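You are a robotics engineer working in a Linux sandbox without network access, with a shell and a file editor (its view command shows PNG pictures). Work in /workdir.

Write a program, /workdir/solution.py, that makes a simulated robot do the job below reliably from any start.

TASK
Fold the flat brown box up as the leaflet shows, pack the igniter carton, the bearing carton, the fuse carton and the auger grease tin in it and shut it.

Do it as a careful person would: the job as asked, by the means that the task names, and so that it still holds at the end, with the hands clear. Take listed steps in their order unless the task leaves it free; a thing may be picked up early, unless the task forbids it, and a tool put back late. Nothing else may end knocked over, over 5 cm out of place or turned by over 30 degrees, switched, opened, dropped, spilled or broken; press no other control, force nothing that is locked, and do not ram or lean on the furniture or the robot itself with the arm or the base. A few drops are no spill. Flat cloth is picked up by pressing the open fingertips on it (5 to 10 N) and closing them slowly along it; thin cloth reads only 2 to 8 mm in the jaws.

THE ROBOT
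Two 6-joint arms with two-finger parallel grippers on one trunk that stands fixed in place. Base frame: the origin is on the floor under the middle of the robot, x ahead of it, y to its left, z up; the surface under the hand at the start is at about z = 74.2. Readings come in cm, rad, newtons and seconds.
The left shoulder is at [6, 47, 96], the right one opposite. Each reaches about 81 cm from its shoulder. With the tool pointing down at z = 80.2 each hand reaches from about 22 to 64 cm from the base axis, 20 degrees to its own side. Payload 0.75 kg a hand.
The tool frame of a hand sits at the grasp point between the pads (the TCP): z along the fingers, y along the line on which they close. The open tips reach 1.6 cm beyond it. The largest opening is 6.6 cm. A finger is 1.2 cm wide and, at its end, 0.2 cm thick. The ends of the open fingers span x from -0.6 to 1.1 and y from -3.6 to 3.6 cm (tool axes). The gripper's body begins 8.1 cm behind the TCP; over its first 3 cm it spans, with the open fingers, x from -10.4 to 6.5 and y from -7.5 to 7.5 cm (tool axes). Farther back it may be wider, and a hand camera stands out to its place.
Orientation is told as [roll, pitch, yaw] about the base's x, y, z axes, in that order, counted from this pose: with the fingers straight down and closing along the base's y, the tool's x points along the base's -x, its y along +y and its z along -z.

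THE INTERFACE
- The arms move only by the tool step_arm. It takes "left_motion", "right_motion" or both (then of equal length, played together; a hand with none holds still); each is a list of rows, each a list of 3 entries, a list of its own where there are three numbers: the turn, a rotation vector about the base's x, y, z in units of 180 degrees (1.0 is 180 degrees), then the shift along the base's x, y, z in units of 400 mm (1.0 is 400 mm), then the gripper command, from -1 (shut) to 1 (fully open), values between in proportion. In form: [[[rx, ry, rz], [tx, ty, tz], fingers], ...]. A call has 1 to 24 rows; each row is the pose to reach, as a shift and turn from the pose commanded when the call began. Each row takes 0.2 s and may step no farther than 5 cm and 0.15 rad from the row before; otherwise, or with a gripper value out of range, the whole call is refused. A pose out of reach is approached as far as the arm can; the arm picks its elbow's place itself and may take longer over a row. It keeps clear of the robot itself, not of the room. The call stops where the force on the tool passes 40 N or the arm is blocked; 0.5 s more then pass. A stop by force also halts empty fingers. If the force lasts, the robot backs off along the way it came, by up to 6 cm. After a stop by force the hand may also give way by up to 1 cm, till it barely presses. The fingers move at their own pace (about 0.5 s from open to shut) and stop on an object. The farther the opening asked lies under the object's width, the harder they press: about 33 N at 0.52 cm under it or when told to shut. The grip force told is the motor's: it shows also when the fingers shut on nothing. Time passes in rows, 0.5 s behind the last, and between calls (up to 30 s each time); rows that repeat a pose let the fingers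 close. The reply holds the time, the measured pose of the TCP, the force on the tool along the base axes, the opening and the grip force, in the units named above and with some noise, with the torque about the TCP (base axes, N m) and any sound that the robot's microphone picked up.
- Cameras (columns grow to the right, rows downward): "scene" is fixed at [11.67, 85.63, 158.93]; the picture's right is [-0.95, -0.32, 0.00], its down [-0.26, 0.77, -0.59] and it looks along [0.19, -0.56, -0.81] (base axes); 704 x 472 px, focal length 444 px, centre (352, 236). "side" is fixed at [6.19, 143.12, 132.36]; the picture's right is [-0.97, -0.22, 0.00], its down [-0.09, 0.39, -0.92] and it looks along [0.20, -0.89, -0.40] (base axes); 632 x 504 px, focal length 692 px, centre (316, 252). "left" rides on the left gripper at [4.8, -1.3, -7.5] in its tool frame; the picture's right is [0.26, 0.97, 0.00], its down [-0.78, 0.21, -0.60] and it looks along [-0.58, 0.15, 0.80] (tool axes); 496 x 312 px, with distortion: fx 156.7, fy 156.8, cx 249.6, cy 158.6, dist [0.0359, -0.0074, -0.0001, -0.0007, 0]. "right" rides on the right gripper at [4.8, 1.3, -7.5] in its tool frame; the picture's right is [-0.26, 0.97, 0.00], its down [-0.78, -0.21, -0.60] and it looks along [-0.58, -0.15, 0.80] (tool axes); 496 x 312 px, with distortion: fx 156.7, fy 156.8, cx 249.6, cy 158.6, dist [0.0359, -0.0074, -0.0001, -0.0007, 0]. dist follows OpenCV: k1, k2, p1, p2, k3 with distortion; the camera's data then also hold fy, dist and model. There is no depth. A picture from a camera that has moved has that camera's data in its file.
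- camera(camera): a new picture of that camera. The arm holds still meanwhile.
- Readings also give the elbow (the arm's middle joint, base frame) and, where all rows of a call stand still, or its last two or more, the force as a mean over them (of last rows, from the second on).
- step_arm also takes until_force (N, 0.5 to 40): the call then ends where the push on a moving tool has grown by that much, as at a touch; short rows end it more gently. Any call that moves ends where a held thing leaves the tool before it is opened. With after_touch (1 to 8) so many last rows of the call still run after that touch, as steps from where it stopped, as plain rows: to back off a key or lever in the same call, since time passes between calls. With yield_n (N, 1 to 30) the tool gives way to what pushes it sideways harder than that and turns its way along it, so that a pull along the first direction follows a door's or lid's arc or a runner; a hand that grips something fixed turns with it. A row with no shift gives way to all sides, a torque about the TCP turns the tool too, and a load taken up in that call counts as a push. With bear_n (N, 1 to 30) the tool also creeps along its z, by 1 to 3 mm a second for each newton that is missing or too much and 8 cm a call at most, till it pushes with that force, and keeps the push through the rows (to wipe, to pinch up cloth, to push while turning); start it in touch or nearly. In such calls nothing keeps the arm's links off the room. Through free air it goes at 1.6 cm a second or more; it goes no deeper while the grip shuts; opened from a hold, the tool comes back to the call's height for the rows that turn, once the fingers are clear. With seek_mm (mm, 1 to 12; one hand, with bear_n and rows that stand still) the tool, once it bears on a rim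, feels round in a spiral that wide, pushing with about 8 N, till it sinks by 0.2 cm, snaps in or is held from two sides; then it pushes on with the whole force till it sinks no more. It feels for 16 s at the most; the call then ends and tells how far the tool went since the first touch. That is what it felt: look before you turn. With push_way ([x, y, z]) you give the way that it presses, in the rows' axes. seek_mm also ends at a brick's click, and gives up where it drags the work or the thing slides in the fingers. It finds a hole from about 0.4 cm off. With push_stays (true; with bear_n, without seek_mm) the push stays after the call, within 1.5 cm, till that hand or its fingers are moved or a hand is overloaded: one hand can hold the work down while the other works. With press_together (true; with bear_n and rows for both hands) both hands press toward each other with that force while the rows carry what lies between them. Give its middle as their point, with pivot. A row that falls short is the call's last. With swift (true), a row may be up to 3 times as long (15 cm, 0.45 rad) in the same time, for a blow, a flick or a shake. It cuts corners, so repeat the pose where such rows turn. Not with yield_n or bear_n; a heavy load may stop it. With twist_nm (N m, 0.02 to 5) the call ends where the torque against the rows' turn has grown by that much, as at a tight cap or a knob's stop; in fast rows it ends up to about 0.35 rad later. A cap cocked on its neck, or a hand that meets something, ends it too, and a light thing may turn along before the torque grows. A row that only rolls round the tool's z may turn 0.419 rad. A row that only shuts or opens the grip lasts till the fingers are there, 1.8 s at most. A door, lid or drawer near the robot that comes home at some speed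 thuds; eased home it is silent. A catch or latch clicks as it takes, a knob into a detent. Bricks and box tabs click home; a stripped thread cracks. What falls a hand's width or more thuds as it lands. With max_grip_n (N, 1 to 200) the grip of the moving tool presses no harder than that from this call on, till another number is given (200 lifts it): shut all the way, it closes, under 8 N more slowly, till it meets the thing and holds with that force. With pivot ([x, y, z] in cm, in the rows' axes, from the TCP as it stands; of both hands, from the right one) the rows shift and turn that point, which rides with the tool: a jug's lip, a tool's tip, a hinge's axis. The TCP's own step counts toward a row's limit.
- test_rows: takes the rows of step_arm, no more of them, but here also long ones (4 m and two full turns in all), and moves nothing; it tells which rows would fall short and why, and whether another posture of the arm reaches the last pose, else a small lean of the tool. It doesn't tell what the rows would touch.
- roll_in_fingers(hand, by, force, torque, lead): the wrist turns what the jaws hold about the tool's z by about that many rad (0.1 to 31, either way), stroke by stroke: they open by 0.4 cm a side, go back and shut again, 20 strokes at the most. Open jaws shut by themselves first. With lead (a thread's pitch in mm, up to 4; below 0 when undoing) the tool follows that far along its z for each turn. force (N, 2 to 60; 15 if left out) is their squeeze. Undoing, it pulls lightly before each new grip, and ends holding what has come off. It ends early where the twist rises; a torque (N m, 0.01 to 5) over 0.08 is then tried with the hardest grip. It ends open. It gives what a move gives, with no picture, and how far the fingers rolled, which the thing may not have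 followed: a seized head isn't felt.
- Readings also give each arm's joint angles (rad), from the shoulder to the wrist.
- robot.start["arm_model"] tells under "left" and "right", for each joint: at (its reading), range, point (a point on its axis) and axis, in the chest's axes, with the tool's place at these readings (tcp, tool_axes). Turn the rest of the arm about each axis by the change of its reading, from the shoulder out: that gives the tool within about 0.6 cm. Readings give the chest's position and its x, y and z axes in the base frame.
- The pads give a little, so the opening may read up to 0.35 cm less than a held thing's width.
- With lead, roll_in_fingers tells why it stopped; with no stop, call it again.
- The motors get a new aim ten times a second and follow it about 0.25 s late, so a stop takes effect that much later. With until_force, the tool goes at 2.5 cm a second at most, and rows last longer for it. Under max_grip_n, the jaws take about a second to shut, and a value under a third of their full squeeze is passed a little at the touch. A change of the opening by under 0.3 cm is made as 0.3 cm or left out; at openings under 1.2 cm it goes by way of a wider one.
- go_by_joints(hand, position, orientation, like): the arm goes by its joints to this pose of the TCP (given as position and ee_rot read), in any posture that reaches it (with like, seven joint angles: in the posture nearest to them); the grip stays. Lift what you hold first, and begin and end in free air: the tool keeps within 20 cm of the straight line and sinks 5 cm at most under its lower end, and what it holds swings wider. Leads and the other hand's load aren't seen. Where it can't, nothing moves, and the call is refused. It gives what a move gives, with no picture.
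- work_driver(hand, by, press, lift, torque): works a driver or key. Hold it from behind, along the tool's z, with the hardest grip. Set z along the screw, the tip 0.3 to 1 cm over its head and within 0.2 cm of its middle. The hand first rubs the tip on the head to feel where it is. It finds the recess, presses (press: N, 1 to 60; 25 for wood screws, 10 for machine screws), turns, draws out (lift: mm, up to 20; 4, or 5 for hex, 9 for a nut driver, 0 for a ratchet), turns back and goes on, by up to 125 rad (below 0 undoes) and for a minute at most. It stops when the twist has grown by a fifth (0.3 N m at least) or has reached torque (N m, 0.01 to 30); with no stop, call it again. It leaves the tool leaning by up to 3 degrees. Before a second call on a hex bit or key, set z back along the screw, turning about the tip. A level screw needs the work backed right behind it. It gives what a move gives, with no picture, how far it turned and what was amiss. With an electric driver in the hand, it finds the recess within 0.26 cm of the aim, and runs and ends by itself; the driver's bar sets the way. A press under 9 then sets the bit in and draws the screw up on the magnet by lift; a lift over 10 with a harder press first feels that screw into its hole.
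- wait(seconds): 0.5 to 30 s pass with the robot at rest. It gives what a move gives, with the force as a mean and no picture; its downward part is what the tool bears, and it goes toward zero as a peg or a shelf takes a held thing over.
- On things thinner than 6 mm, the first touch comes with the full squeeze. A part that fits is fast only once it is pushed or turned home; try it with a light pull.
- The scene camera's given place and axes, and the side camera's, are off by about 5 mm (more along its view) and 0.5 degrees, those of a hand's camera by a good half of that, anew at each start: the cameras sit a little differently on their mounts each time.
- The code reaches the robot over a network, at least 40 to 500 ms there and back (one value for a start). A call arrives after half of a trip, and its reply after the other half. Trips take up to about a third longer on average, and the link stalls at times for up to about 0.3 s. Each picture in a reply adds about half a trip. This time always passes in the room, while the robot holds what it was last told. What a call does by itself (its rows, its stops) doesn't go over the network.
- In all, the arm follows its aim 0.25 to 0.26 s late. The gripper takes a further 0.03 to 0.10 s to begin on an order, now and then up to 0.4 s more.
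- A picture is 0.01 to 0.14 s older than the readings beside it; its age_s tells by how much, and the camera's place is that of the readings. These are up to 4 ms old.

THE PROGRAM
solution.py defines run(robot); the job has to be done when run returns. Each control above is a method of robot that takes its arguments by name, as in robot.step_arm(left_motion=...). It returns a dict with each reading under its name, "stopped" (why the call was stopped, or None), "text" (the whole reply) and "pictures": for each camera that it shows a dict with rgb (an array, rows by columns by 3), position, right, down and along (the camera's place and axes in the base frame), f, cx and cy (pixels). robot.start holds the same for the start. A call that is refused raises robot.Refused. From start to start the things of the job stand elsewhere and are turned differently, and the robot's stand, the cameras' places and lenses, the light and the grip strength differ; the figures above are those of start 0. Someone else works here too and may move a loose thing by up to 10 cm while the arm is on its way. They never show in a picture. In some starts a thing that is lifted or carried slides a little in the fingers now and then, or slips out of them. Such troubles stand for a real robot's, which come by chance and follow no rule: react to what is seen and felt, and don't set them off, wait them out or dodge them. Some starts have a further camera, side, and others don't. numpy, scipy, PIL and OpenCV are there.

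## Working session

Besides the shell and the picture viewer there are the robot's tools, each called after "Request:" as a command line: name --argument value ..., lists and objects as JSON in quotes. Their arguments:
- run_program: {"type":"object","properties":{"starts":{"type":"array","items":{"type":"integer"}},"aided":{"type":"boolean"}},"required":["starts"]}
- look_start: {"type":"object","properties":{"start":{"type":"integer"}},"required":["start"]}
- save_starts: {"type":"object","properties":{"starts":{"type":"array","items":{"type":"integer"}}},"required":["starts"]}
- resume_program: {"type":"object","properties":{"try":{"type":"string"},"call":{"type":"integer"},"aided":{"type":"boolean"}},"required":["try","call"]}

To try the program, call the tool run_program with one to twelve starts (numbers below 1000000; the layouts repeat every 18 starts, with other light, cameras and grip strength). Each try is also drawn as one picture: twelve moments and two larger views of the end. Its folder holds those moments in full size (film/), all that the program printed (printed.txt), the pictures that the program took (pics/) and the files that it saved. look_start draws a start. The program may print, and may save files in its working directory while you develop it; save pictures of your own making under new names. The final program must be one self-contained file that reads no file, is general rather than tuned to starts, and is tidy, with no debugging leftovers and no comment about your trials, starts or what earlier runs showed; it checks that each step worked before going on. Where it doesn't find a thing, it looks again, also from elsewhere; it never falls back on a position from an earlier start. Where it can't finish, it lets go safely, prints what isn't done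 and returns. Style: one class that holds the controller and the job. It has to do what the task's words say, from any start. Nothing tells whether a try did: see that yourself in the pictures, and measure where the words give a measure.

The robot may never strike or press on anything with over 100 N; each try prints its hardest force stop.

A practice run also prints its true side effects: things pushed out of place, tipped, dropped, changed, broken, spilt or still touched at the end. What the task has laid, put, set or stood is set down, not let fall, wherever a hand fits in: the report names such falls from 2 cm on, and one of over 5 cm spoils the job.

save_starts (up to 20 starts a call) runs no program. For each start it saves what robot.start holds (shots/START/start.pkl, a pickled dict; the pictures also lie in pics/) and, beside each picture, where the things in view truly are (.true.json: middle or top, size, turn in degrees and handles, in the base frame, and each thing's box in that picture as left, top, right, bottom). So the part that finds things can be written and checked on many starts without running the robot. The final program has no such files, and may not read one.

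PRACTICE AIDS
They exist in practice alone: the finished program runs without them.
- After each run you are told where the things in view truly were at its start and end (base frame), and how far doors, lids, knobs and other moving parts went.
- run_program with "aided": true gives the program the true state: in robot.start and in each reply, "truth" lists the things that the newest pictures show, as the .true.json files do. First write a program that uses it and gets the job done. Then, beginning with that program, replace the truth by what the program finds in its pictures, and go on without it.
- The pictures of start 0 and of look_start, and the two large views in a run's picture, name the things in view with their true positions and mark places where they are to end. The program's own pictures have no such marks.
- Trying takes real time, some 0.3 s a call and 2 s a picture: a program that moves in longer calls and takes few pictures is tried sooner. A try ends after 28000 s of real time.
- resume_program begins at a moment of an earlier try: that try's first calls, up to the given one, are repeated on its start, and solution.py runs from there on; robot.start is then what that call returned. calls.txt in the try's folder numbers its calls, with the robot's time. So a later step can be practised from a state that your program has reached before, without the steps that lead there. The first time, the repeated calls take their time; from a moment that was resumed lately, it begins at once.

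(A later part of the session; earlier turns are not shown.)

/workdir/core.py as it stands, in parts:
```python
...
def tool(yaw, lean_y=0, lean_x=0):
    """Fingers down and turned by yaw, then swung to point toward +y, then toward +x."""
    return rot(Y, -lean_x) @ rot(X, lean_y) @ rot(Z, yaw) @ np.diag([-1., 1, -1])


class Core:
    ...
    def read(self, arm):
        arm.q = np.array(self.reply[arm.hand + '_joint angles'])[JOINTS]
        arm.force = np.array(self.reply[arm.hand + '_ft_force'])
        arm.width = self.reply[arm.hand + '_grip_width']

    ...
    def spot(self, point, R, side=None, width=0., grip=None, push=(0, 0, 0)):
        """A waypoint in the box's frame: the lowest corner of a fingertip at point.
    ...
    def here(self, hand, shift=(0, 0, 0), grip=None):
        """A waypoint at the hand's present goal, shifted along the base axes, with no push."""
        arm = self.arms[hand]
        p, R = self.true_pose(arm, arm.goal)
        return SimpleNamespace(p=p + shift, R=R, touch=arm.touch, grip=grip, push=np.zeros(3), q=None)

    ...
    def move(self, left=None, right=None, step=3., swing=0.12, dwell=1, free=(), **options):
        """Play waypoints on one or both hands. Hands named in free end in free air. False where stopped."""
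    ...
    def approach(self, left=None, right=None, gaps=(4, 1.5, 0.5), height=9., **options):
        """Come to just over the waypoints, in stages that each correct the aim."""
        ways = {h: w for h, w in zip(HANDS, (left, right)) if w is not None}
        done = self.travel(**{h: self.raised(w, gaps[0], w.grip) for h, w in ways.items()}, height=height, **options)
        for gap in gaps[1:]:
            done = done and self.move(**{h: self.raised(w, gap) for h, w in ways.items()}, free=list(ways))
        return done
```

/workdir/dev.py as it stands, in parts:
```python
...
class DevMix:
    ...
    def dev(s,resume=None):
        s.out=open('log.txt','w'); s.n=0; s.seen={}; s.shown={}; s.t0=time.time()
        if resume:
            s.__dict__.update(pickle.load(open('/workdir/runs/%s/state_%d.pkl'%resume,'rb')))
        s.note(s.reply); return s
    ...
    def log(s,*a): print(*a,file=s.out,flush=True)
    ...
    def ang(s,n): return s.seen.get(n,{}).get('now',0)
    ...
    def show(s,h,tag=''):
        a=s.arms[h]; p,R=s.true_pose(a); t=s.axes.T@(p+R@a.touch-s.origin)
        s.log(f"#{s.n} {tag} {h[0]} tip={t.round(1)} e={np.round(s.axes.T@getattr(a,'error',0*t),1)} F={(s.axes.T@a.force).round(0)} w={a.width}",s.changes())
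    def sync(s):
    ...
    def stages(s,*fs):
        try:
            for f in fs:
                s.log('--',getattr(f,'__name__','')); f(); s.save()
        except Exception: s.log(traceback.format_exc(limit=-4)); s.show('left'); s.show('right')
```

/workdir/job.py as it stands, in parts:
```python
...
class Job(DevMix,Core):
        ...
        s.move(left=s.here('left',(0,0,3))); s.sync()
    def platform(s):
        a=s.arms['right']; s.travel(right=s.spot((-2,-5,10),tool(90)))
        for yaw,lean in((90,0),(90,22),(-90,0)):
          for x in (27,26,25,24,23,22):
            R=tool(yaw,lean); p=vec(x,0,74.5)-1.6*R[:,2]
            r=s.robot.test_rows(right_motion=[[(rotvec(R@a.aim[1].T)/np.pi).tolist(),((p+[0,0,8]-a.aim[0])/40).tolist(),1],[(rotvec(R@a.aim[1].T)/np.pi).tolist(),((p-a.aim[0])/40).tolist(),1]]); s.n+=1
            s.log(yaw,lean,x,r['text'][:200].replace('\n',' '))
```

Request:
resume_program --try "022_start4" --call 35 --aided true

```text
start 4: the program ran to its end; ended at 187 s after 54 calls; force stops 0; side effects: none; picture: runs/026_start4/film.png
truly, at the start (base frame, cm): flat brown box middle [36.3, 9.4, 74.3], turned 3.0 degrees; igniter carton middle [39.6, -16.9, 75.3], turned -72.0 degrees; flat brown box inside top [36.3, 9.5, 74.5], turned 3.0 degrees; bearing carton middle [51.0, -24.7, 75.2], turned 140.0 degrees; fuse carton middle [36.7, -28.7, 75.2], turned -78.0 degrees; auger grease tin middle [53.1, -12.3, 75.3], turned -42.0 degrees; flat brown box front wall middle [37.0, -2.2, 74.3], turned to -0.0 degrees (shut 90.0, open 0.0); flat brown box left side middle [23.7, 8.6, 74.3], turned to 0.0 degrees (shut 90.0, open 0.0); flat brown box wall top middle [37.2, -5.0, 74.3], turned to -0.0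 degrees (shut 90.0, open 0.0); flat brown box left front ear middle [24.5, -3.1, 74.3], turned to -0.0 degrees (shut 90.0, open 0.0); flat brown box back wall middle [35.7, 21.0, 74.3], turned to -0.0 degrees (shut 90.0, open 0.0); flat brown box right side middle [48.9, 10.1, 74.3], turned to 0.0 degrees (shut 90.0, open 0.0); flat brown box inner wall middle [37.4, -7.8, 74.3], turned to 0.0 degrees (shut 90.0, open 0.0); flat brown box right front ear middle [49.6, -1.6, 74.3], turned to -0.0 degrees (shut 90.0, open 0.0); flat brown box left back ear middle [23.1, 20.2, 74.3], turned to 0.0 degrees (shut 90.0, open 0.0); flat brown box right back ear middle [48.2, 21.7, 74.3], turned to 0.0 degrees (shut 90.0, open 0.0)
truly, at the end (base frame, cm): flat brown box middle [35.1, 7.1, 74.4], turned 1.0 degrees; igniter carton middle [39.8, -20.5, 75.3], turned -69.0 degrees; flat brown box inside top [35.1, 7.3, 74.5], turned 1.0 degrees; bearing carton middle [51.0, -24.7, 75.2], turned 140.0 degrees; fuse carton middle [36.7, -28.7, 75.2], turned -78.0 degrees; auger grease tin middle [54.7, -12.2, 75.3], turned -49.0 degrees; flat brown box back wall middle [35.0, 18.7, 74.3], turned to -0.0 degrees (shut 90.0, open 0.0); flat brown box front wall middle [35.2, -4.5, 74.4], turned to 0.0 degrees (shut 90.0, open 0.0); flat brown box wall top middle [35.2, -7.3, 74.4], turned to 0.1 degrees (shut 90.0, open 0.0); flat brown box inner wall middle [35.3, -10.1, 74.4], turned to 0.0 degrees (shut 90.0, open 0.0); flat brown box left back ear middle [23.7, 18.4, 76.7], turned to -20.5 degrees (shut 90.0, open 0.0); flat brown box left front ear middle [23.9, -4.6, 76.7], turned to -20.5 degrees (shut 90.0, open 0.0); flat brown box right back ear middle [45.7, 18.8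, 76.7], turned to -6.1 degrees (shut 90.0, open 0.0); flat brown box right front ear middle [46.0, -4.5, 76.7], turned to -6.1 degrees (shut 90.0, open 0.0); flat brown box left side middle [24.8, 7.0, 76.8], turned to 87.1 degrees (shut 90.0, open 0.0); flat brown box right side middle [45.6, 7.2, 76.8], turned to 82.5 degrees (shut 90.0, open 0.0)
truly, parts that move: flat brown box front wall turns from 90 (shut) to 0 (open) degrees: -0 at the start, -0 to 0.1 on the way, 0 at the end; flat brown box left side turns from 90 (shut) to 0 (open) degrees: 0 at the start, 0 to 151.4 on the way, 87.1 at the end; flat brown box wall top turns from 90 (shut) to 0 (open) degrees: -0 at the start, -0 to 0.1 on the way, 0.1 at the end; flat brown box left front ear turns from 90 (shut) to 0 (open) degrees: -0 at the start, -46.3 to 0.1 on the way, -20.5 at the end; flat brown box back wall turns from 90 (shut) to 0 (open) degrees: -0 at the start, -0 to -0 on the way, -0 at the end; flat brown box right side turns from 90 (shut) to 0 (open) degrees: 0 at the start, 0 to 83 on the way, 82.5 at the end; flat brown box inner wall turns from 90 (shut) to 0 (open) degrees: 0 at the start, 0 to 0 on the way, 0 at the end; flat brown box right front ear turns from 90 (shut) to 0 (open) degrees: -0 at the start, -6.1 to -0 on the way, -6.1 at the end
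```

```bash
cd /workdir && cat $(ls -d runs/* | tail -1)/log.txt
```

```text
-- <lambda>
#40 drag l tip=[1.9 7.5 3.9] e=[ 0.   0.  -0.1] F=[ 1. -2. -2.] w=0.0 RBE=-6 RFE=-6 RS=83 box=39,4.8,74.4/2/0
#45 drag l tip=[-0.4  8.1  3.7] e=[-0.4 -0.1 -0.3] F=[-1.  1. -3.] w=0.0 box=40.1,4.8,74.4/3/0
#50 drag l tip=[-0.4  8.4  3.6] e=[-0.2  0.3 -0.4] F=[-1.  2. -2.] w=0.0 box=40.3,5,74.4/4/0
== saved 50  clock 104.2 real 24
-- <lambda>
#57 lift l tip=[-9.   5.6  0.4] e=[-0.   0.1  0.1] F=[-3.  5. 19.] w=5.89 LS=10
#60 A open r tip=[-9.4 -6.5  0. ] e=[-0.4 -0.5 -0.2] F=[ -9. -14.  28.] w=5.63 
#62 45 r tip=[-9.7 -6.3 -0.3] e=[-0.7 -0.3 -0.6] F=[-11.  -7.  20.] w=4.51 LS=52 box=40.6,5.1,74.3/4/0
#64 rel r tip=[-10.   -6.4   8. ] e=[-0.1 -0.  -0. ] F=[-1. -0. -2.] w=6.59 LS=22 box=41.2,5.4,74.4/4/0
== saved 64  clock 137.0 real 62
-- <lambda>
#70 edge r tip=[-14.9  -4.2   0.5] e=[-0.2  0.3  0.3] F=[-12.  -6.   7.] w=6.59 
#71 45 r tip=[-14.1  -4.2   2. ] e=[-0.4  0.4  0.1] F=[-9. -3.  2.] w=6.59 LS=41
#72 70 r tip=[-11.7  -4.1   3.5] e=[0.3 0.3 0.3] F=[-5.  0. -0.] w=6.59 LS=74
#73 95 r tip=[-9.9 -4.2  3.7] e=[0.  0.3 0. ] F=[-9. -2. -1.] w=6.59 LS=97
#74 120 r tip=[-8.4 -4.3  3.4] e=[-0.1  0.2 -0.3] F=[-9. -0.  1.] w=6.59 LS=120
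#75 145 r tip=[-7.4 -4.3  2.5] e=[-0.4  0.2 -0. ] F=[-11.  -6.   8.] w=6.59 LBE=-8 LFE=-8 LS=139
#76 160 r tip=[-6.9 -4.3  2.1] e=[-0.5  0.2  0.5] F=[-12.  -8.  14.] w=6.59 LBE=-28 LFE=-28 LS=147
#78 rel r tip=[-13.2  -4.6   6.5] e=[-0.2 -0.1 -0.5] F=[ 5.  4. -2.] w=6.59 LBE=-20 LFE=-20 LS=87
== saved 79  clock 171.2 real 100
-- <lambda>
#84 drag l tip=[-2.1  8.7  3.9] e=[-0.1  0.  -0.1] F=[ 0.  0. -4.] w=0.0 box=36.1,6.7,74.4/1/0
#89 drag l tip=[-0.6  8.4  3.5] e=[-0.1  0.4 -0.5] F=[-1.  0. -3.] w=0.0 RS=82 box=35.1,7.1,74.4/1/0
== saved 89  clock 186.6 real 115
```

```bash
cd /workdir && python3 - <<'E'
s=open('job.py').read()
b=s.index('    def platform')
s=s[:b]+'''    def holder(s,hand,P,v=None):
        e=1 if hand=='left' else -1
        return s.spot((0,4*e if v is None else v,.3),tool(-90*e,-32*e),grip=0,push=(0,0,-P))
    def ears(s,e,top=155):
        hand,other=('right','left') if e<0 else ('left','right')
        s.approach(**{other:s.holder(other,0)},gaps=(3,.7),max_grip_n=200); s.move(**{other:s.holder(other,15)}); s.sync()
        for m in (1,-1):
            side=('right' if m>0 else 'left'); n=side+(' front' if e<0 else ' back')+' ear'
            out=4.9*cs(s.ang(side+' side'))[0]
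            def at(a,gap=0,z=2.6,r=4.1,F=0):
                c,si=cs(a); d,nrm=vec(-m*si,e*c,0),vec(m*c,e*si,0); R=tool(-90*e,-15*e,m*np.interp(a,[0,90],[12,0]))
                up=(4.9-2.6)/-R[2,2]; half=abs(nrm@R[:,0])*(.6+.32*up)+abs(nrm@R[:,1])*(.2+.36*up)
                p=vec(m*(10.15+out),e*8.8,4.9+z-2.6)+r*d+(half+.15+gap)*nrm+up*R[:,2]
                w=s.spot(p,R,grip=0,push=-F*nrm); w.touch=vec(0,0,1.6); w.p=s.origin+s.axes@p-1.6*w.R[:,2]; return w
            a=s.ang(n)
            s.approach(**{hand:at(a,1.)},gaps=(3.5,0),height=7)
            for a1 in (45,100,top):
                s.move(**{hand:[at(x,F=2) for x in np.arange(a,a1+1,11)]},step=1.5); s.show(hand,a1); a=a1
            s.move(**{hand:[at(top-25),at(top-50,.5),at(85,1),at(85,1,7)]},step=1.5); s.sync(); s.show(hand,'rel')
'''
open('job.py','w').write(s)
E
cat > solution.py <<'E'
import sys; sys.path.insert(0,'/workdir')
from job import *
def run(robot):
    s=Job(robot).dev(('026_start4',89)); s.sync()
    s.stages(lambda:s.ears(-1))
E
sed -i 's/DevMix.ang=lambda s,n:max(oa(s,n),getattr(s,.expect.,23))/DevMix.ang=lambda s,n:oa(s,n) if abs(oa(s,n))>3 else getattr(s,"expect",23)/' dry.py; python3 dry.py | cut -c1-250 | grep -v err | head -20
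```

```text
-- <lambda>
== ok, clock 26 {'left': 'j2<33 j3>110 j5>27 |j4|<61 |j6|<100', 'right': 'j2<65 j3>34 j5>33 |j4|<30 |j6|<58'} 
```

Request:
resume_program --try "026_start4" --call 89 --aided true

```text
start 4: the program ran to its end; ended at 201 s after 8 calls; force stops 1, the hardest at 40 N; side effects: spares box is still touched; spares box right front ear is still touched; picture: runs/027_start4/film.png
truly, at the start (base frame, cm): flat brown box middle [36.3, 9.4, 74.3], turned 3.0 degrees; igniter carton middle [39.6, -16.9, 75.3], turned -72.0 degrees; flat brown box inside top [36.3, 9.5, 74.5], turned 3.0 degrees; bearing carton middle [51.0, -24.7, 75.2], turned 140.0 degrees; fuse carton middle [36.7, -28.7, 75.2], turned -78.0 degrees; auger grease tin middle [53.1, -12.3, 75.3], turned -42.0 degrees; flat brown box front wall middle [37.0, -2.2, 74.3], turned to -0.0 degrees (shut 90.0, open 0.0); flat brown box left side middle [23.7, 8.6, 74.3], turned to 0.0 degrees (shut 90.0, open 0.0); flat brown box wall top middle [37.2, -5.0, 74.3], turned to -0.0 degrees (shut 90.0, open 0.0); flat brown box left front ear middle [24.5, -3.1, 74.3], turned to -0.0 degrees (shut 90.0, open 0.0); flat brown box back wall middle [35.7, 21.0, 74.3], turned to -0.0 degrees (shut 90.0, open 0.0); flat brown box right side middle [48.9, 10.1, 74.3], turned to 0.0 degrees (shut 90.0, open 0.0); flat brown box inner wall middle [37.4, -7.8, 74.3], turned to 0.0 degrees (shut 90.0, open 0.0); flat brown box right front ear middle [49.6, -1.6, 74.3], turned to -0.0 degrees (shut 90.0, open 0.0); flat brown box left back ear middle [23.1, 20.2, 74.3], turned to 0.0 degrees (shut 90.0, open 0.0); flat brown box right back ear middle [48.2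, 21.7, 74.3], turned to 0.0 degrees (shut 90.0, open 0.0)
truly, at the end (base frame, cm): flat brown box middle [34.8, 6.9, 74.4], turned -1.0 degrees; igniter carton middle [39.8, -20.5, 75.3], turned -69.0 degrees; flat brown box inside top [34.8, 7.1, 74.5], turned -1.0 degrees; bearing carton middle [51.0, -24.7, 75.2], turned 140.0 degrees; fuse carton middle [36.7, -28.7, 75.2], turned -78.0 degrees; auger grease tin middle [54.7, -12.2, 75.3], turned -49.0 degrees; flat brown box right front ear middle [43.5, -5.0, 76.5], turned to 1.7 degrees (shut 90.0, open 0.0); flat brown box back wall middle [35.1, 18.6, 74.3], turned to 0.0 degrees (shut 90.0, open 0.0); flat brown box right side middle [43.8, 6.8, 76.5], turned to 118.5 degrees (shut 90.0, open 0.0); flat brown box front wall middle [34.6, -4.7, 74.3], turned to -0.0 degrees (shut 90.0, open 0.0); flat brown box wall top middle [34.5, -7.5, 74.4], turned to 0.3 degrees (shut 90.0, open 0.0); flat brown box left side middle [24.5, 7.2, 76.8], turned to 87.0 degrees (shut 90.0, open 0.0); flat brown box right back ear middle [44.3, 18.3, 76.6], turned to -6.1 degrees (shut 90.0, open 0.0); flat brown box inner wall middle [34.4, -10.2, 74.4], turned to 1.3 degrees (shut 90.0, open 0.0); flat brown box left back ear middle [23.8, 18.6, 76.7], turned to -20.5 degrees (shut 90.0, open 0.0); flat brown box lid middle [35.3, 29.7, 74.3], turned to 0.0 degrees (shut 90.0, open 0.0)
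truly, parts that move: flat brown box front wall turns from 90 (shut) to 0 (open) degrees: -0 at the start, -5.8 to 0.1 on the way, -0 at the end; flat brown box left side turns from 90 (shut) to 0 (open) degrees: 0 at the start, 0 to 151.4 on the way, 87 at the end; flat brown box wall top turns from 90 (shut) to 0 (open) degrees: -0 at the start, -0 to 2.2 on the way, 0.3 at the end; flat brown box left front ear turns from 90 (shut) to 0 (open) degrees: -0 at the start, -46.3 to 0.1 on the way, -20.5 at the end; flat brown box back wall turns from 90 (shut) to 0 (open) degrees: -0 at the start, -0 to 1.3 on the way, 0 at the end; flat brown box right side turns from 90 (shut) to 0 (open) degrees: 0 at the start, 0 to 127.3 on the way, 118.5 at the end; flat brown box inner wall turns from 90 (shut) to 0 (open) degrees: 0 at the start, 0 to 2.3 on the way, 1.3 at the end; flat brown box right front ear turns from 90 (shut) to 0 (open) degrees: -0 at the start, -6.1 to 15 on the way, 1.7 at the end
```

```bash
cd /workdir && cat $(ls -d runs/* | tail -1)/log.txt
```

```text
-- <lambda>
#95 45 r tip=[  9.7 -12.5   2.6] e=[-0.3  0.1  0. ] F=[ 6.  4. -3.] w=0.0 LBE=-20 LFE=-20 LS=87 RBE=-6 RFE=14 RS=97 box=35.2,7,74.3/1/0
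#96 100 r tip=[  8.2 -10.3   3.3] e=[ 1.7 -1.2  0.7] F=[  2. -11.   4.] w=0.0 BW=1 FW=-6 IW=2 RFE=15 RS=115 WT=2 box=35.2,6.9,74.6/1/1
   >> 97 stopped in row 5 (left hand): the force on the tool passed its limit at 40 N (the readings are from after the stop); the commanded pose is now the measured one
Traceback (most recent call last):
  File "solution.py", line 5, in <lambda>
    s.stages(lambda:s.ears(-1))
                    ~~~~~~^^^^
  File "/workdir/job.py", line 64, in ears
    s.move(**{hand:[at(x,F=2) for x in np.arange(a,a1+1,11)]},step=1.5); s.show(hand,a1); a=a1
    ~~~~~~^^^^^^^^^^^^^^^^^^^^^^^^^^^^^^^^^^^^^^^^^^^^^^^^^^^^^^^^^^^^^
  File "/workdir/core.py", line 212, in move
    self.call('step_arm', **motions, **options)
    ~~~~~~~~~^^^^^^^^^^^^^^^^^^^^^^^^^^^^^^^^^^
  File "/workdir/dev.py", line 21, in call
    if s.strict and (r['stopped'] or 'out of reach' in r['text']): raise RuntimeError('stopped')
                                                                   ^^^^^^^^^^^^^^^^^^^^^^^^^^^^^
RuntimeError: stopped

#97  l tip=[-0.1  4.   0.5] e=[-0.1  0.   0.1] F=[-0.  0.  0.] w=0.0 BW=0 FW=0 IW=1 RFE=1 RS=127 WT=0 box=35.1,6.9,74.4/0/0
#97  r tip=[ 8.1 -9.1  2.6] e=[ 1.7 -1.2  0.7] F=[ 7.  5. -0.] w=0.0 
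```

```bash
cd /workdir && python3 - <<'E'
s=open('job.py').read()
b=s.index('    def ears')
s=s[:b]+'''    def ears(s,e,top=155):
        hand,other=('right','left') if e<0 else ('left','right')
        s.approach(**{other:s.holder(other,0)},gaps=(3,.7),max_grip_n=200); s.move(**{other:s.holder(other,15)}); s.sync()
        for m in (1,-1):
            side=('right' if m>0 else 'left'); n=side+(' front' if e<0 else ' back')+' ear'
            def at(a,gap=0,z=.8,r=4.3,F=0,w=None):
                c,si=cs(a); d,nrm=vec(-m*si,e*c,0),vec(m*c,e*si,0); R=tool(-90*e,-24*e,m*np.interp(a,[100,145],[0,22]))
                w=(OPEN if a<97 else 0) if w is None else w
                p=vec(m*10.2,e*8.8,z)+r*d+(.55*abs(si)+.3*abs(c)+.15+gap)*nrm+e*.55*Y
                return s.spot(p,R,m*X,w,w,-F*nrm)
            a=s.ang(n)
            s.approach(**{hand:at(a,1.)},gaps=(5.5,1.5,0),height=7)
            for a1 in (45,95):
                s.move(**{hand:[at(x,F=4) for x in np.linspace(a,a1,5)]},step=1.5); s.show(hand,a1); a=a1
            s.move(**{hand:[at(95,F=4,w=w) for w in (5,3.3,1.6,0)]},step=1); s.show(hand,'shut')
            for a1 in (125,top):
                s.move(**{hand:[at(x,F=4,w=0) for x in np.linspace(a,a1,4)]},step=1.5); s.show(hand,a1); a=a1
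            s.move(**{hand:[at(top-25),at(top-50,.5),at(80,1,w=0),at(80,1,7,w=0)]},step=1.5); s.sync(); s.show(hand,'rel')
'''
open('job.py','w').write(s)
E
python3 dry.py | cut -c1-250 | grep -v err | head -20
```

```text
-- <lambda>
== ok, clock 33 {'left': 'j2<33 j3>110 j5>27 |j4|<61 |j6|<100', 'right': 'j2<46 j3>78 j5>19 |j4|<46 |j6|<73'} 
```

Request:
resume_program --try "026_start4" --call 89 --aided true

```text
start 4: the program ran to its end; ended at 227 s after 21 calls; force stops 0; side effects: spares box is still touched; picture: runs/028_start4/film.png
truly, at the start (base frame, cm): flat brown box middle [36.3, 9.4, 74.3], turned 3.0 degrees; igniter carton middle [39.6, -16.9, 75.3], turned -72.0 degrees; flat brown box inside top [36.3, 9.5, 74.5], turned 3.0 degrees; bearing carton middle [51.0, -24.7, 75.2], turned 140.0 degrees; fuse carton middle [36.7, -28.7, 75.2], turned -78.0 degrees; auger grease tin middle [53.1, -12.3, 75.3], turned -42.0 degrees; flat brown box front wall middle [37.0, -2.2, 74.3], turned to -0.0 degrees (shut 90.0, open 0.0); flat brown box left side middle [23.7, 8.6, 74.3], turned to 0.0 degrees (shut 90.0, open 0.0); flat brown box wall top middle [37.2, -5.0, 74.3], turned to -0.0 degrees (shut 90.0, open 0.0); flat brown box left front ear middle [24.5, -3.1, 74.3], turned to -0.0 degrees (shut 90.0, open 0.0); flat brown box back wall middle [35.7, 21.0, 74.3], turned to -0.0 degrees (shut 90.0, open 0.0); flat brown box right side middle [48.9, 10.1, 74.3], turned to 0.0 degrees (shut 90.0, open 0.0); flat brown box inner wall middle [37.4, -7.8, 74.3], turned to 0.0 degrees (shut 90.0, open 0.0); flat brown box right front ear middle [49.6, -1.6, 74.3], turned to -0.0 degrees (shut 90.0, open 0.0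); flat brown box left back ear middle [23.1, 20.2, 74.3], turned to 0.0 degrees (shut 90.0, open 0.0); flat brown box right back ear middle [48.2, 21.7, 74.3], turned to 0.0 degrees (shut 90.0, open 0.0)
truly, at the end (base frame, cm): flat brown box middle [35.2, 6.9, 74.3], turned 1.0 degrees; igniter carton middle [39.8, -20.5, 75.3], turned -69.0 degrees; bearing carton middle [51.0, -24.7, 75.2], turned 140.0 degrees; fuse carton middle [36.7, -28.7, 75.2], turned -78.0 degrees; auger grease tin middle [54.7, -12.2, 75.3], turned -49.0 degrees; flat brown box left front ear middle [27.7, -2.5, 77.1], turned to 79.5 degrees (shut 90.0, open 0.0); flat brown box back wall middle [35.1, 18.6, 74.4], turned to 0.0 degrees (shut 90.0, open 0.0); flat brown box front wall middle [35.3, -4.7, 74.4], turned to 0.0 degrees (shut 90.0, open 0.0); flat brown box wall top middle [35.3, -7.5, 74.4], turned to 0.1 degrees (shut 90.0, open 0.0); flat brown box left side middle [24.8, 6.8, 76.8], turned to 83.4 degrees (shut 90.0, open 0.0); flat brown box right side middle [46.2, 7.0, 76.7], turned to 68.8 degrees (shut 90.0, open 0.0); flat brown box inner wall middle [35.4, -10.2, 74.4], turned to 0.0 degrees (shut 90.0, open 0.0); flat brown box right back ear middle [46.4, 18.6, 76.5], turned to -6.1 degrees (shut 90.0, open 0.0); flat brown box left back ear middle [23.7, 18.2, 76.7], turned to -20.5 degrees (shut 90.0, open 0.0); flat brown box right front ear middle [43.7, -2.6, 77.7], turned to 74.6 degrees (shut 90.0, open 0.0); flat brown box lid middle [35.0, 29.7, 74.4], turned to -0.0 degrees (shut 90.0, open 0.0)
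truly, parts that move: flat brown box front wall turns from 90 (shut) to 0 (open) degrees: -0 at the start, -0 to -0 on the way, 0 at the end; flat brown box left side turns from 90 (shut) to 0 (open) degrees: 0 at the start, 0 to 87.1 on the way, 83.4 at the end; flat brown box wall top turns from 90 (shut) to 0 (open) degrees: -0 at the start, -0 to 0.1 on the way, 0.1 at the end; flat brown box left front ear turns from 90 (shut) to 0 (open) degrees: -0 at the start, -20.5 to 153.5 on the way, 79.5 at the end; flat brown box back wall turns from 90 (shut) to 0 (open) degrees: -0 at the start, -0 to -0 on the way, 0 at the end; flat brown box right side turns from 90 (shut) to 0 (open) degrees: 0 at the start, 0 to 82.5 on the way, 68.8 at the end; flat brown box inner wall turns from 90 (shut) to 0 (open) degrees: 0 at the start, 0 to 0 on the way, 0 at the end; flat brown box right front ear turns from 90 (shut) to 0 (open) degrees: -0 at the start, -6.1 to 144.8 on the way, 74.6 at the end
```

```bash
cd /workdir && cat $(ls -d runs/* | tail -1)/log.txt
```

```text
-- <lambda>
#96 45 r tip=[  7.2 -12.7   0.6] e=[-0.5  0.2 -0.2] F=[ 5.  2. -2.] w=6.59 LBE=-20 LFE=-20 LS=87 RBE=-6 RFE=46 RS=82 box=35.2,7,74.3/1/0
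#97 95 r tip=[ 5.7 -9.3  1. ] e=[-0.2  0.3  0.2] F=[-5. -5.  1.] w=6.59 RFE=95 RS=79
#98 shut r tip=[ 5.7 -9.3  1. ] e=[-0.2  0.4  0.2] F=[-4. -5.  2.] w=0.0 RFE=96
#99 125 r tip=[ 6.2 -7.4  0.8] e=[ 0.   0.1 -0. ] F=[ 5.  4. -3.] w=0.0 RFE=119 RS=73
#100 155 r tip=[ 7.9 -5.8  0.9] e=[ 0.1 -0.1  0.1] F=[-4. -6.  1.] w=0.0 RFE=145 RS=60
#101 rel r tip=[  6.3 -12.    6.9] e=[ 0.1 -0.2 -0.1] F=[-1. -1. -3.] w=0.0 RFE=75 RS=69
#105 45 r tip=[ -7.2 -12.5   1.2] e=[0.4 0.4 0.4] F=[-4. -4.  1.] w=6.59 LFE=51
#106 95 r tip=[-5.8 -9.3  1. ] e=[0.  0.3 0.2] F=[-4. -5.  1.] w=6.59 LFE=96
#107 shut r tip=[-6.  -9.5  0.6] e=[-0.2  0.2 -0.2] F=[ 3.  4. -3.] w=0.0 LFE=95
#108 125 r tip=[-6.7 -7.2  0.9] e=[-0.4  0.3  0.1] F=[-3. -4.  2.] w=0.0 LFE=125 LS=86
#109 155 r tip=[-8.3 -5.5  0.7] e=[-0.5  0.2 -0.1] F=[-3. -4.  1.] w=0.0 LFE=154 LS=85
#110 rel r tip=[ -6.2 -11.6   6.8] e=[ 0.1  0.1 -0.2] F=[-1. -0. -3.] w=0.0 LFE=80 LS=83
== saved 110  clock 227.2 real 48
```

```bash
cd /workdir && python3 - <<'E'
s=open('job.py').read()
b=s.index('    def holder')
s=s[:b]+'''    def holder(s,hand,P,v=None,flip=False):
        e=1 if hand=='left' else -1
        return s.spot((0,4*e if v is None else v,.3),tool(90*e if flip else -90*e,-32*e),grip=0,push=(0,0,-P))
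    def ears(s,e,top=162):
        hand,other=('right','left') if e<0 else ('left','right')
        s.approach(**{other:s.holder(other,0)},gaps=(3,.7),max_grip_n=200); s.move(**{other:s.holder(other,15)}); s.sync()
        for m in (1,-1):
            side=('right' if m>0 else 'left'); n=side+(' front' if e<0 else ' back')+' ear'
            def at(a,finger,w,gap=0,z=.8,F=0,r=4.3):
                c,si=cs(a); d,nrm=vec(-m*si,e*c,0),vec(m*c,e*si,0)
                p=vec(m*10.2,e*8.8,z)+r*d+(.55*abs(si)+.15+gap)*nrm+e*.55*Y
                w=w if w is not None else 10.3-m*p[0]+np.interp(a,[100,140],[1.4,0])
                return s.spot(p,tool(-90*e,-24*e),finger*m*X,w,w,-F*nrm)
            a=s.ang(n)
            s.approach(**{hand:at(a,1,4,1.)},gaps=(5.5,1.5,0),height=7)
            s.move(**{hand:[at(x,1,4,F=4) for x in np.linspace(a,80,8)]+[at(80,1,w,F=4) for w in (2.6,1.3,0)]+[at(80,-1,w,F=4) for w in (1.4,2.8,4.2,5.6)]},step=1.5); s.show(hand,80); a=80
            for a1 in (125,top):
                s.move(**{hand:[at(x,-1,None,F=3*(x<130)) for x in np.linspace(a,a1,5)]},step=1.5); s.show(hand,a1); a=a1
            s.move(**{hand:[at(x,-1,None) for x in (150,135,120,100)]+[at(80,-1,5.6,1),at(80,-1,5.6,1,7)]},step=1.5); s.sync(); s.show(hand,'rel')
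    def front_lift(s,top=100):
        def at(a,F=0,L=12,gap=0,z=0,P=0):
            c,si=cs(a); drop=np.interp(a,[35,70],[.15,1.5])
            return s.spot((0,-9.15-10.15*c-gap,.15+10.15*si-drop+z),tool(0,L),-Y,4.5,4.5,F*vec(0,c,-si)*(a<90)+4*min(a/12,1)*vec(0,si,c)-P*Z)
        s.move(left=s.here('left',(0,0,3)))
        s.approach(left=s.holder('left',0,1.5,True),right=at(0,gap=1.),gaps=(3,.7)); s.move(left=s.holder('left',22,1.5,True),right=at(0,gap=1.,P=4)); s.sync()
        s.move(right=[at(0,gap=.3,P=3),at(0,10,P=3)],step=.5); s.show('right','edge'); a=0
        for a1 in (20,50,top):
            s.move(right=[at(x,np.interp(x,[40,70],[10,0])) for x in np.linspace(a,a1,7)[1:]],step=2); s.show('right',a1); a=a1
        s.move(right=[at(x,gap=.5) for x in (80,60,45)]+[at(40,gap=3)],step=2); s.show('right','rel')
    def front_roll(s):
        def low(a,gap=0):
            c,si=cs(a); return s.spot((0,-9.15-10*c-.3-gap,.15+10*si-1.8),tool(0,28),Y,1.5,1.5,(0,4*(gap==0),0))
        def at(t,r=3.5,extra=0):
            c,si=cs(t); c2,s2=cs(t/2); L=np.interp(t,[100,135,160,180],[28,16,6,0])
            v,z=-9.15+.68*s2+r*si-.15*c,5.05+.68*c2+r*c+.15*si
            w=max(0,np.interp(t,[0,40,70],[1.5,.8,0])+(v+9.3)/cs(L)[0]-extra)
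            F=np.interp(t,[0,30,110,150],[5,9,9,0]); push=F*vec(0,c,-si) if t<90 else vec(0,0,-F*si)
            return s.spot((0,v,z),tool(0,L),Y,w,w,push)
        a=s.ang('front wall')+(s.ang('wall top')+s.ang('inner wall'))/2
        s.move(right=[s.here('right',(0,-2,0)),low(a,3)],free=['right'])
        s.move(right=[low(x) for x in np.linspace(a,85,6)]+[at(0)],step=1.5); s.show('right',0); t=0
        for t1 in (30,60,90,115,140,160,180):
            s.move(right=[at(x) for x in np.linspace(t,t1,4)[1:]],step=1); s.show('right',t1); t=t1
        s.move(right=at(180,extra=1),dwell=3); s.show('right','squeeze')
        w=at(180); w.grip=3; s.move(right=w,dwell=2); s.show('right','open')
        s.move(right=s.here('right',(0,0,7))); s.show('right','up')
'''
open('job.py','w').write(s)
E
cat > solution.py <<'E'
import sys; sys.path.insert(0,'/workdir')
from job import *
def run(robot):
    s=Job(robot).dev(('026_start4',89)); s.sync()
    s.stages(lambda:s.ears(-1),s.front_lift,s.front_roll)
E
python3 dry.py | cut -c1-250 | grep -v err | head -20
```

```text
-- <lambda>
== ok, clock 32 {'left': 'j2<33 j3>110 j5>27 |j4|<61 |j6|<100', 'right': 'j2<56 j3>56 j5>21 |j4|<43 |j6|<72'} 
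-- front_lift
== ok, clock 52 {'left': 'j2<35 j3>106 j5>27 |j4|<58 |j6|<105', 'right': 'j2<41 j3>66 j5>31 |j4|<28 |j6|<53'} 
-- front_roll
== ok, clock 69 {'right': 'j2<50 j3>63 j5>32 |j4|<48 |j6|<53'} 
```

Request:
resume_program --try "026_start4" --call 89 --aided true

```text
start 4: the program ran to its end; ended at 251 s after 28 calls; force stops 1, the hardest at 40 N; side effects: spares box is still touched; picture: runs/029_start4/film.png
truly, at the start (base frame, cm): flat brown box middle [36.3, 9.4, 74.3], turned 3.0 degrees; igniter carton middle [39.6, -16.9, 75.3], turned -72.0 degrees; flat brown box inside top [36.3, 9.5, 74.5], turned 3.0 degrees; bearing carton middle [51.0, -24.7, 75.2], turned 140.0 degrees; fuse carton middle [36.7, -28.7, 75.2], turned -78.0 degrees; auger grease tin middle [53.1, -12.3, 75.3], turned -42.0 degrees; flat brown box front wall middle [37.0, -2.2, 74.3], turned to -0.0 degrees (shut 90.0, open 0.0); flat brown box left side middle [23.7, 8.6, 74.3], turned to 0.0 degrees (shut 90.0, open 0.0); flat brown box wall top middle [37.2, -5.0, 74.3], turned to -0.0 degrees (shut 90.0, open 0.0); flat brown box left front ear middle [24.5, -3.1, 74.3], turned to -0.0 degrees (shut 90.0, open 0.0); flat brown box back wall middle [35.7, 21.0, 74.3], turned to -0.0 degrees (shut 90.0, open 0.0); flat brown box right side middle [48.9, 10.1, 74.3], turned to 0.0 degrees (shut 90.0, open 0.0); flat brown box inner wall middle [37.4, -7.8, 74.3], turned to 0.0 degrees (shut 90.0, open 0.0); flat brown box right front ear middle [49.6, -1.6, 74.3], turned to -0.0 degrees (shut 90.0, open 0.0); flat brown box left back ear middle [23.1, 20.2, 74.3], turned to 0.0 degrees (shut 90.0, open 0.0); flat brown box right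 back ear middle [48.2, 21.7, 74.3], turned to 0.0 degrees (shut 90.0, open 0.0)
truly, at the end (base frame, cm): flat brown box middle [35.3, 7.1, 74.3], turned 1.0 degrees; igniter carton middle [40.0, -20.6, 75.3], turned -70.0 degrees; flat brown box inside top [35.2, 7.2, 74.5], turned 1.0 degrees; bearing carton middle [51.0, -24.7, 75.2], turned 140.0 degrees; fuse carton middle [36.7, -28.7, 75.2], turned -78.0 degrees; auger grease tin middle [54.7, -12.2, 75.3], turned -49.0 degrees; flat brown box inner wall middle [35.6, -10.1, 74.4], turned to 0.1 degrees (shut 90.0, open 0.0); flat brown box wall top middle [35.6, -7.3, 74.4], turned to -0.1 degrees (shut 90.0, open 0.0); flat brown box back wall middle [35.0, 18.7, 74.3], turned to -0.0 degrees (shut 90.0, open 0.0); flat brown box left side middle [24.9, 6.9, 76.8], turned to 86.1 degrees (shut 90.0, open 0.0); flat brown box right side middle [45.9, 7.3, 76.8], turned to 79.0 degrees (shut 90.0, open 0.0); flat brown box front wall middle [35.5, -4.5, 74.4], turned to 0.1 degrees (shut 90.0, open 0.0); flat brown box left front ear middle [28.0, -2.1, 77.0], turned to 86.6 degrees (shut 90.0, open 0.0); flat brown box right front ear middle [43.2, -1.8, 77.3], turned to 84.6 degrees (shut 90.0, open 0.0); flat brown box right back ear middle [45.9, 18.9, 76.7], turned to -6.1 degrees (shut 90.0, open 0.0); flat brown box left back ear middle [23.7, 18.2, 76.7], turned to -20.5 degrees (shut 90.0, open 0.0)
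truly, parts that move: flat brown box front wall turns from 90 (shut) to 0 (open) degrees: -0 at the start, -0 to 0.1 on the way, 0.1 at the end; flat brown box left side turns from 90 (shut) to 0 (open) degrees: 0 at the start, 0 to 87.9 on the way, 86.1 at the end; flat brown box wall top turns from 90 (shut) to 0 (open) degrees: -0 at the start, -0.1 to 0.1 on the way, -0.1 at the end; flat brown box left front ear turns from 90 (shut) to 0 (open) degrees: -0 at the start, -20.5 to 161.3 on the way, 86.6 at the end; flat brown box back wall turns from 90 (shut) to 0 (open) degrees: -0 at the start, -0 to -0 on the way, -0 at the end; flat brown box right side turns from 90 (shut) to 0 (open) degrees: 0 at the start, 0 to 86.8 on the way, 79 at the end; flat brown box inner wall turns from 90 (shut) to 0 (open) degrees: 0 at the start, 0 to 0.1 on the way, 0.1 at the end; flat brown box right front ear turns from 90 (shut) to 0 (open) degrees: -0 at the start, -6.1 to 161.3 on the way, 84.6 at the end
```

```bash
cd /workdir && cat $(ls -d runs/* | tail -1)/log.txt
```

```text
-- <lambda>
#96 80 r tip=[  5.8 -10.3   0.9] e=[-0.3  0.5  0.1] F=[-5. -4.  2.] w=5.6 LBE=-20 LFE=-20 LS=87 RBE=-6 RFE=84 RS=82 box=35.3,7,74.3/1/0
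#97 125 r tip=[ 6.4 -7.3  0.9] e=[0.1 0.1 0.1] F=[-5. -6.  2.] w=4.54 RFE=123
#98 162 r tip=[ 8.6 -5.5  0.6] e=[ 0.1 -0.2 -0.2] F=[-6. -7.  2.] w=1.71 RFE=161 RS=87
#99 rel r tip=[  6.2 -12.1   6.8] e=[ 0.1 -0.3 -0.2] F=[ 0. -1. -3.] w=5.54 RFE=85 RS=79
#103 80 r tip=[ -5.9 -10.3   0.7] e=[ 0.1  0.4 -0.1] F=[ 3.  4. -3.] w=5.6 LFE=82 LS=86
#104 125 r tip=[-6.6 -7.2  0.8] e=[-0.2  0.2 -0. ] F=[-2. -6.  1.] w=4.49 LFE=124
#105 162 r tip=[-8.7 -5.4  0.7] e=[-0.1 -0.1 -0.1] F=[-3. -5.  1.] w=1.82 LFE=161 LS=88
#106 rel r tip=[ -6.3 -11.8   6.7] e=[ 0.1  0.  -0.3] F=[-0. -0. -3.] w=5.53 LFE=87 LS=86
== saved 106  clock 225.5 real 44
-- front_lift
#112 edge r tip=[ -0.1 -19.2  -0.2] e=[-0.1  0.1 -0.2] F=[ -6. -16.   4.] w=4.7 
#113 20 r tip=[ -0.2 -17.2   3.8] e=[-0.2  1.5  0.4] F=[ 0. -1. -3.] w=4.54 
#114 50 r tip=[ -0.4 -14.7   7.4] e=[-0.5  1.   0.3] F=[-4. -4.  1.] w=4.54 
#115 100 r tip=[-0.3 -6.8  8.8] e=[-0.3  0.6  0.2] F=[-3. -6. -2.] w=4.54 
#116 rel r tip=[ -0.1 -19.5   6.4] e=[-0.1  0.4  0.1] F=[ 4.  4. -1.] w=4.54 
== saved 116  clock 249.0 real 63
-- front_roll
   >> 117 stopped in row 6 (right hand): the force on the tool passed its limit at 40 N (the readings are from after the stop); the commanded pose is now the measured one
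Traceback (most recent call last):
  File "/workdir/dev.py", line 53, in stages
    s.log('--',getattr(f,'__name__','')); f(); s.save()
                                          ~^^
  File "/workdir/job.py", line 86, in front_roll
    s.move(right=[s.here('right',(0,-2,0)),low(a,3)],free=['right'])
    ~~~~~~^^^^^^^^^^^^^^^^^^^^^^^^^^^^^^^^^^^^^^^^^^^^^^^^^^^^^^^^^^
  File "/workdir/core.py", line 212, in move
    self.call('step_arm', **motions, **options)
    ~~~~~~~~~^^^^^^^^^^^^^^^^^^^^^^^^^^^^^^^^^^
  File "/workdir/dev.py", line 21, in call
    if s.strict and (r['stopped'] or 'out of reach' in r['text']): raise RuntimeError('stopped')
                                                                   ^^^^^^^^^^^^^^^^^^^^^^^^^^^^^
RuntimeError: stopped

#117  l tip=[0.  1.5 0.1] e=[-0.3  0.2 -0.2] F=[-2.  4.  9.] w=0.0 
#117  r tip=[ -0.1 -21.5   0.4] e=[-0.1  0.4  0.1] F=[-3. -5. 10.] w=1.51 
```

```bash
cd /workdir && cat >> job.py <<'E'
    def lift_test(s,trials):
        s.move(left=s.here('left',(0,0,3)))
        s.approach(left=s.holder('left',0,1.5,True),gaps=(3,.7)); s.move(left=s.holder('left',24,1.5,True))
        for L,N,P in trials:
            def at(a,F=0,gap=0,z=0,P=0):
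                c,si=cs(a); return s.spot((0,-9.15-10.15*c-gap,10.15*si+z),tool(0,L),-Y,4.5,4.5,F*vec(0,c,-si)-P*Z)
            s.sync(); s.log('L,N,P',L,N,P)
            s.approach(right=at(0,gap=1.),gaps=(2,.5),height=2); s.move(right=at(0,gap=1.,P=P)); s.show('right','down')
            s.move(right=[at(0,gap=.3,P=P),at(0,N,P=P)],step=.4); s.show('right','edge')
            s.move(right=at(3,N),step=.2); s.show('right',3)
            s.move(right=at(10,N,P=-3),step=.4); s.show('right',10)
            s.move(right=[at(8,0),at(8,gap=1.5)]); s.show('right','off')
E
cat > solution.py <<'E'
import sys; sys.path.insert(0,'/workdir')
from job import *
def run(robot):
    s=Job(robot).dev(('029_start4',106)); s.sync()
    s.stages(lambda:s.lift_test([(3,14,4),(12,14,4),(-2,14,4),(3,10,2),(7,14,7)]))
E
python3 dry.py | cut -c1-250 | grep -v err | tail -2
```

```text
L,N,P 7 14 7
== ok, clock 55 {'left': 'j2<35 j3>105 j5>27 |j4|<58 |j6|<105', 'right': 'j2<40 j3>86 j5>30 |j4|<30 |j6|<55'} 
```

Request:
resume_program --try "029_start4" --call 106 --aided true

```text
start 4: the program ran to its end; ended at 295 s after 40 calls; force stops 0; side effects: spares box is still touched; picture: runs/030_start4/film.png
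truly, at the start (base frame, cm): flat brown box middle [36.3, 9.4, 74.3], turned 3.0 degrees; igniter carton middle [39.6, -16.9, 75.3], turned -72.0 degrees; flat brown box inside top [36.3, 9.5, 74.5], turned 3.0 degrees; bearing carton middle [51.0, -24.7, 75.2], turned 140.0 degrees; fuse carton middle [36.7, -28.7, 75.2], turned -78.0 degrees; auger grease tin middle [53.1, -12.3, 75.3], turned -42.0 degrees; flat brown box front wall middle [37.0, -2.2, 74.3], turned to -0.0 degrees (shut 90.0, open 0.0); flat brown box left side middle [23.7, 8.6, 74.3], turned to 0.0 degrees (shut 90.0, open 0.0); flat brown box wall top middle [37.2, -5.0, 74.3], turned to -0.0 degrees (shut 90.0, open 0.0); flat brown box left front ear middle [24.5, -3.1, 74.3], turned to -0.0 degrees (shut 90.0, open 0.0); flat brown box back wall middle [35.7, 21.0, 74.3], turned to -0.0 degrees (shut 90.0, open 0.0); flat brown box right side middle [48.9, 10.1, 74.3], turned to 0.0 degrees (shut 90.0, open 0.0); flat brown box inner wall middle [37.4, -7.8, 74.3], turned to 0.0 degrees (shut 90.0, open 0.0); flat brown box right front ear middle [49.6, -1.6, 74.3], turned to -0.0 degrees (shut 90.0, open 0.0); flat brown box left back ear middle [23.1, 20.2, 74.3], turned to 0.0 degrees (shut 90.0, open 0.0); flat brown box right back ear middle [48.2, 21.7, 74.3], turned to 0.0 degrees (shut 90.0, open 0.0)
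truly, at the end (base frame, cm): flat brown box middle [35.3, 7.3, 74.3], turned 2.0 degrees; igniter carton middle [39.8, -20.5, 75.3], turned -69.0 degrees; flat brown box inside top [35.3, 7.4, 74.5], turned 2.0 degrees; bearing carton middle [51.0, -24.7, 75.2], turned 140.0 degrees; fuse carton middle [36.7, -28.7, 75.2], turned -78.0 degrees; auger grease tin middle [54.7, -12.2, 75.3], turned -49.0 degrees; flat brown box inner wall middle [35.8, -9.9, 74.4], turned to -0.1 degrees (shut 90.0, open 0.0); flat brown box wall top middle [35.7, -7.1, 74.4], turned to -0.2 degrees (shut 90.0, open 0.0); flat brown box front wall middle [35.6, -4.4, 74.4], turned to 0.4 degrees (shut 90.0, open 0.0); flat brown box back wall middle [35.0, 18.9, 74.3], turned to 0.0 degrees (shut 90.0, open 0.0); flat brown box left side middle [25.0, 7.0, 76.8], turned to 86.1 degrees (shut 90.0, open 0.0); flat brown box right side middle [45.9, 7.6, 76.8], turned to 79.0 degrees (shut 90.0, open 0.0); flat brown box left front ear middle [28.1, -1.9, 77.0], turned to 86.6 degrees (shut 90.0, open 0.0); flat brown box right front ear middle [43.3, -1.6, 77.3], turned to 84.6 degrees (shut 90.0, open 0.0); flat brown box right back ear middle [45.9, 19.1, 76.7], turned to -6.0 degrees (shut 90.0, open 0.0); flat brown box left back ear middle [23.7, 18.4, 76.7], turned to -20.5 degrees (shut 90.0, open 0.0)
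truly, parts that move: flat brown box front wall turns from 90 (shut) to 0 (open) degrees: -0 at the start, -0 to 2.2 on the way, 0.4 at the end; flat brown box left side turns from 90 (shut) to 0 (open) degrees: 0 at the start, 0 to 87.9 on the way, 86.1 at the end; flat brown box wall top turns from 90 (shut) to 0 (open) degrees: -0 at the start, -0.2 to 8.4 on the way, -0.2 at the end; flat brown box left front ear turns from 90 (shut) to 0 (open) degrees: -0 at the start, -20.5 to 161.3 on the way, 86.6 at the end; flat brown box back wall turns from 90 (shut) to 0 (open) degrees: -0 at the start, -0 to -0 on the way, 0 at the end; flat brown box right side turns from 90 (shut) to 0 (open) degrees: 0 at the start, 0 to 86.8 on the way, 79 at the end; flat brown box inner wall turns from 90 (shut) to 0 (open) degrees: 0 at the start, -0.1 to 8.1 on the way, -0.1 at the end; flat brown box right front ear turns from 90 (shut) to 0 (open) degrees: -0 at the start, -6.1 to 161.3 on the way, 84.6 at the end
```

```bash
cd /workdir && cat $(ls -d runs/* | tail -1)/log.txt
```

```text
-- <lambda>
L,N,P 3 14 4
#114 down r tip=[ -0.1 -20.5  -0.3] e=[-0.1 -0.2 -0.3] F=[-2. -2.  8.] w=4.49 LBE=-20 LFE=87 LS=86 RBE=-6 RFE=85 RS=79 box=35.2,7.1,74.3/1/0
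#115 edge r tip=[ -0.1 -19.1  -0.2] e=[-0.1  0.2 -0.2] F=[ -8. -19.   6.] w=4.76 
#116 3 r tip=[ -0.1 -19.2  -0. ] e=[-0.1  0.1 -0.6] F=[ -2. -15.  -4.] w=4.75 FW=1
#117 10 r tip=[ -0.1 -18.9   1.5] e=[-0.1  0.3 -0.3] F=[ -3. -15.  -0.] w=4.75 FW=2 IW=8 WT=8
#118 off r tip=[ -0.1 -20.8   1. ] e=[-0.  -0.1 -0.4] F=[ 3.  5. -2.] w=4.54 FW=0 IW=0 WT=0
L,N,P 12 14 4
#121 down r tip=[ -0.2 -20.4  -0.3] e=[-0.1 -0.1 -0.4] F=[ 0. -0.  7.] w=4.52 
#122 edge r tip=[ -0.2 -19.2  -0.2] e=[-0.2  0.1 -0.2] F=[ -7. -19.   3.] w=4.75 
#123 3 r tip=[ -0.1 -19.1   0.1] e=[-0.1  0.2 -0.4] F=[ -0. -15.  -3.] w=4.77 FW=1
#124 10 r tip=[ -0.3 -17.6   2.5] e=[-0.4  1.5  0.8] F=[ 0. -1. -2.] w=4.54 FW=0
#125 off r tip=[ -0.1 -20.7   1.3] e=[-0.1 -0.  -0.1] F=[ 4.  4. -2.] w=4.54 
L,N,P -2 14 4
#128 down r tip=[  0.  -20.2   0.1] e=[0.  0.1 0.1] F=[-2. -1. 15.] w=4.48 
#129 edge r tip=[ -0.7 -17.6   0.4] e=[-0.7  1.7  0.4] F=[-3. -5.  1.] w=4.54 
#130 3 r tip=[ -0.5 -17.3   1.2] e=[-0.5  1.9  0.8] F=[ 2.  2. -2.] w=4.54 
#131 10 r tip=[ -0.6 -17.2   2.3] e=[-0.6  1.9  0.6] F=[-0.  0. -3.] w=4.54 
#132 off r tip=[  0.  -20.7   1.3] e=[ 0.1 -0.  -0.1] F=[ 4.  5. -2.] w=4.54 
L,N,P 3 10 2
#135 down r tip=[ -0.  -20.3   0. ] e=[-0.  0.  0.] F=[-3. -4.  2.] w=4.54 
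#136 edge r tip=[ -0.3 -18.1   0.4] e=[-0.4  1.2  0.5] F=[-2. -4.  1.] w=4.54 
#137 3 r tip=[ -0.2 -17.8   1.1] e=[-0.2  1.5  0.6] F=[ 1.  1. -2.] w=4.54 
#138 10 r tip=[ -0.3 -17.7   2.3] e=[-0.3  1.4  0.6] F=[ 0. -1. -3.] w=4.54 
#139 off r tip=[ -0.2 -20.6   1.4] e=[-0.2  0.1 -0. ] F=[ 3.  4. -2.] w=4.54 
L,N,P 7 14 7
#142 down r tip=[ -0.1 -20.4  -0.3] e=[-0.1 -0.1 -0.3] F=[-1. -0.  8.] w=4.52 
#143 edge r tip=[ -0.3 -19.1  -0.2] e=[-0.3  0.2 -0.2] F=[ -8. -18.   4.] w=4.73 
#144 3 r tip=[ -0.3 -19.1   0. ] e=[-0.3  0.2 -0.5] F=[ -2. -13.  -4.] w=4.77 FW=2
#145 10 r tip=[ -0.2 -18.9   1.6] e=[-0.2  0.3 -0.1] F=[ -4. -14.  -1.] w=4.75 IW=8 WT=8 box=35.3,7.3,74.3/2/0
#146 off r tip=[ -0.1 -20.8   1.1] e=[-0.1 -0.1 -0.3] F=[ 4.  3. -2.] w=4.54 FW=0 IW=0 WT=0
== saved 146  clock 295.0 real 74
```

```bash
cd /workdir && python3 - <<'E'
s=open('job.py').read()
a=s.index('    def front_lift'); b=s.index('    def front_roll')
s=s[:a]+'''    def front_lift(s,top=100):
        def at(a,F=0,gap=0,P=0):
            c,si=cs(a); drop=np.interp(a,[35,70],[0,1.5])
            return s.spot((0,-9.15-10.15*c-gap,10.15*si-drop),tool(0,np.interp(a,[15,50],[5,15])),-Y,4.5,4.5,F*vec(0,c,-si)+3*min(a/15,1)*vec(0,si,c)*(gap==0)-P*Z)
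        s.move(left=s.here('left',(0,0,3)))
        s.approach(left=s.holder('left',0,1.5,True),right=at(0,gap=1.),gaps=(3,.7)); s.move(left=s.holder('left',24,1.5,True),right=at(0,gap=1.,P=6)); s.sync()
        s.move(right=[at(0,gap=.3,P=6),at(0,14,P=6)],step=.4); s.show('right','edge'); a=0
        for a1 in (12,30,55,top):
            s.move(right=[at(x,np.interp(x,[0,20,45,70],[14,12,9,0])) for x in np.linspace(a,a1,5)[1:]],step=2); s.show('right',a1); a=a1
        s.move(right=[at(x,gap=.5) for x in (80,60,45)]+[at(40,gap=3)],step=2); s.show('right','rel')
'''+s[b:s.index('    def lift_test')]
s=s.replace("        s.move(right=[s.here('right',(0,-2,0)),low(a,3)]","        assert a>25\n        s.move(right=[s.here('right',(0,-2,0)),low(a,3)]")
open('job.py','w').write(s)
E
sed -i 's/s.stages(.*/s.stages(s.front_lift,s.front_roll)/' solution.py; python3 dry.py | cut -c1-250 | grep -v err | tail -4
```

```text
-- front_lift
== ok, clock 20 {'left': 'j2<35 j3>105 j5>27 |j4|<58 |j6|<105', 'right': 'j2<40 j3>69 j5>31 |j4|<29 |j6|<54'} 
-- front_roll
== ok, clock 37 {'right': 'j2<50 j3>63 j5>32 |j4|<48 |j6|<53'} 
```

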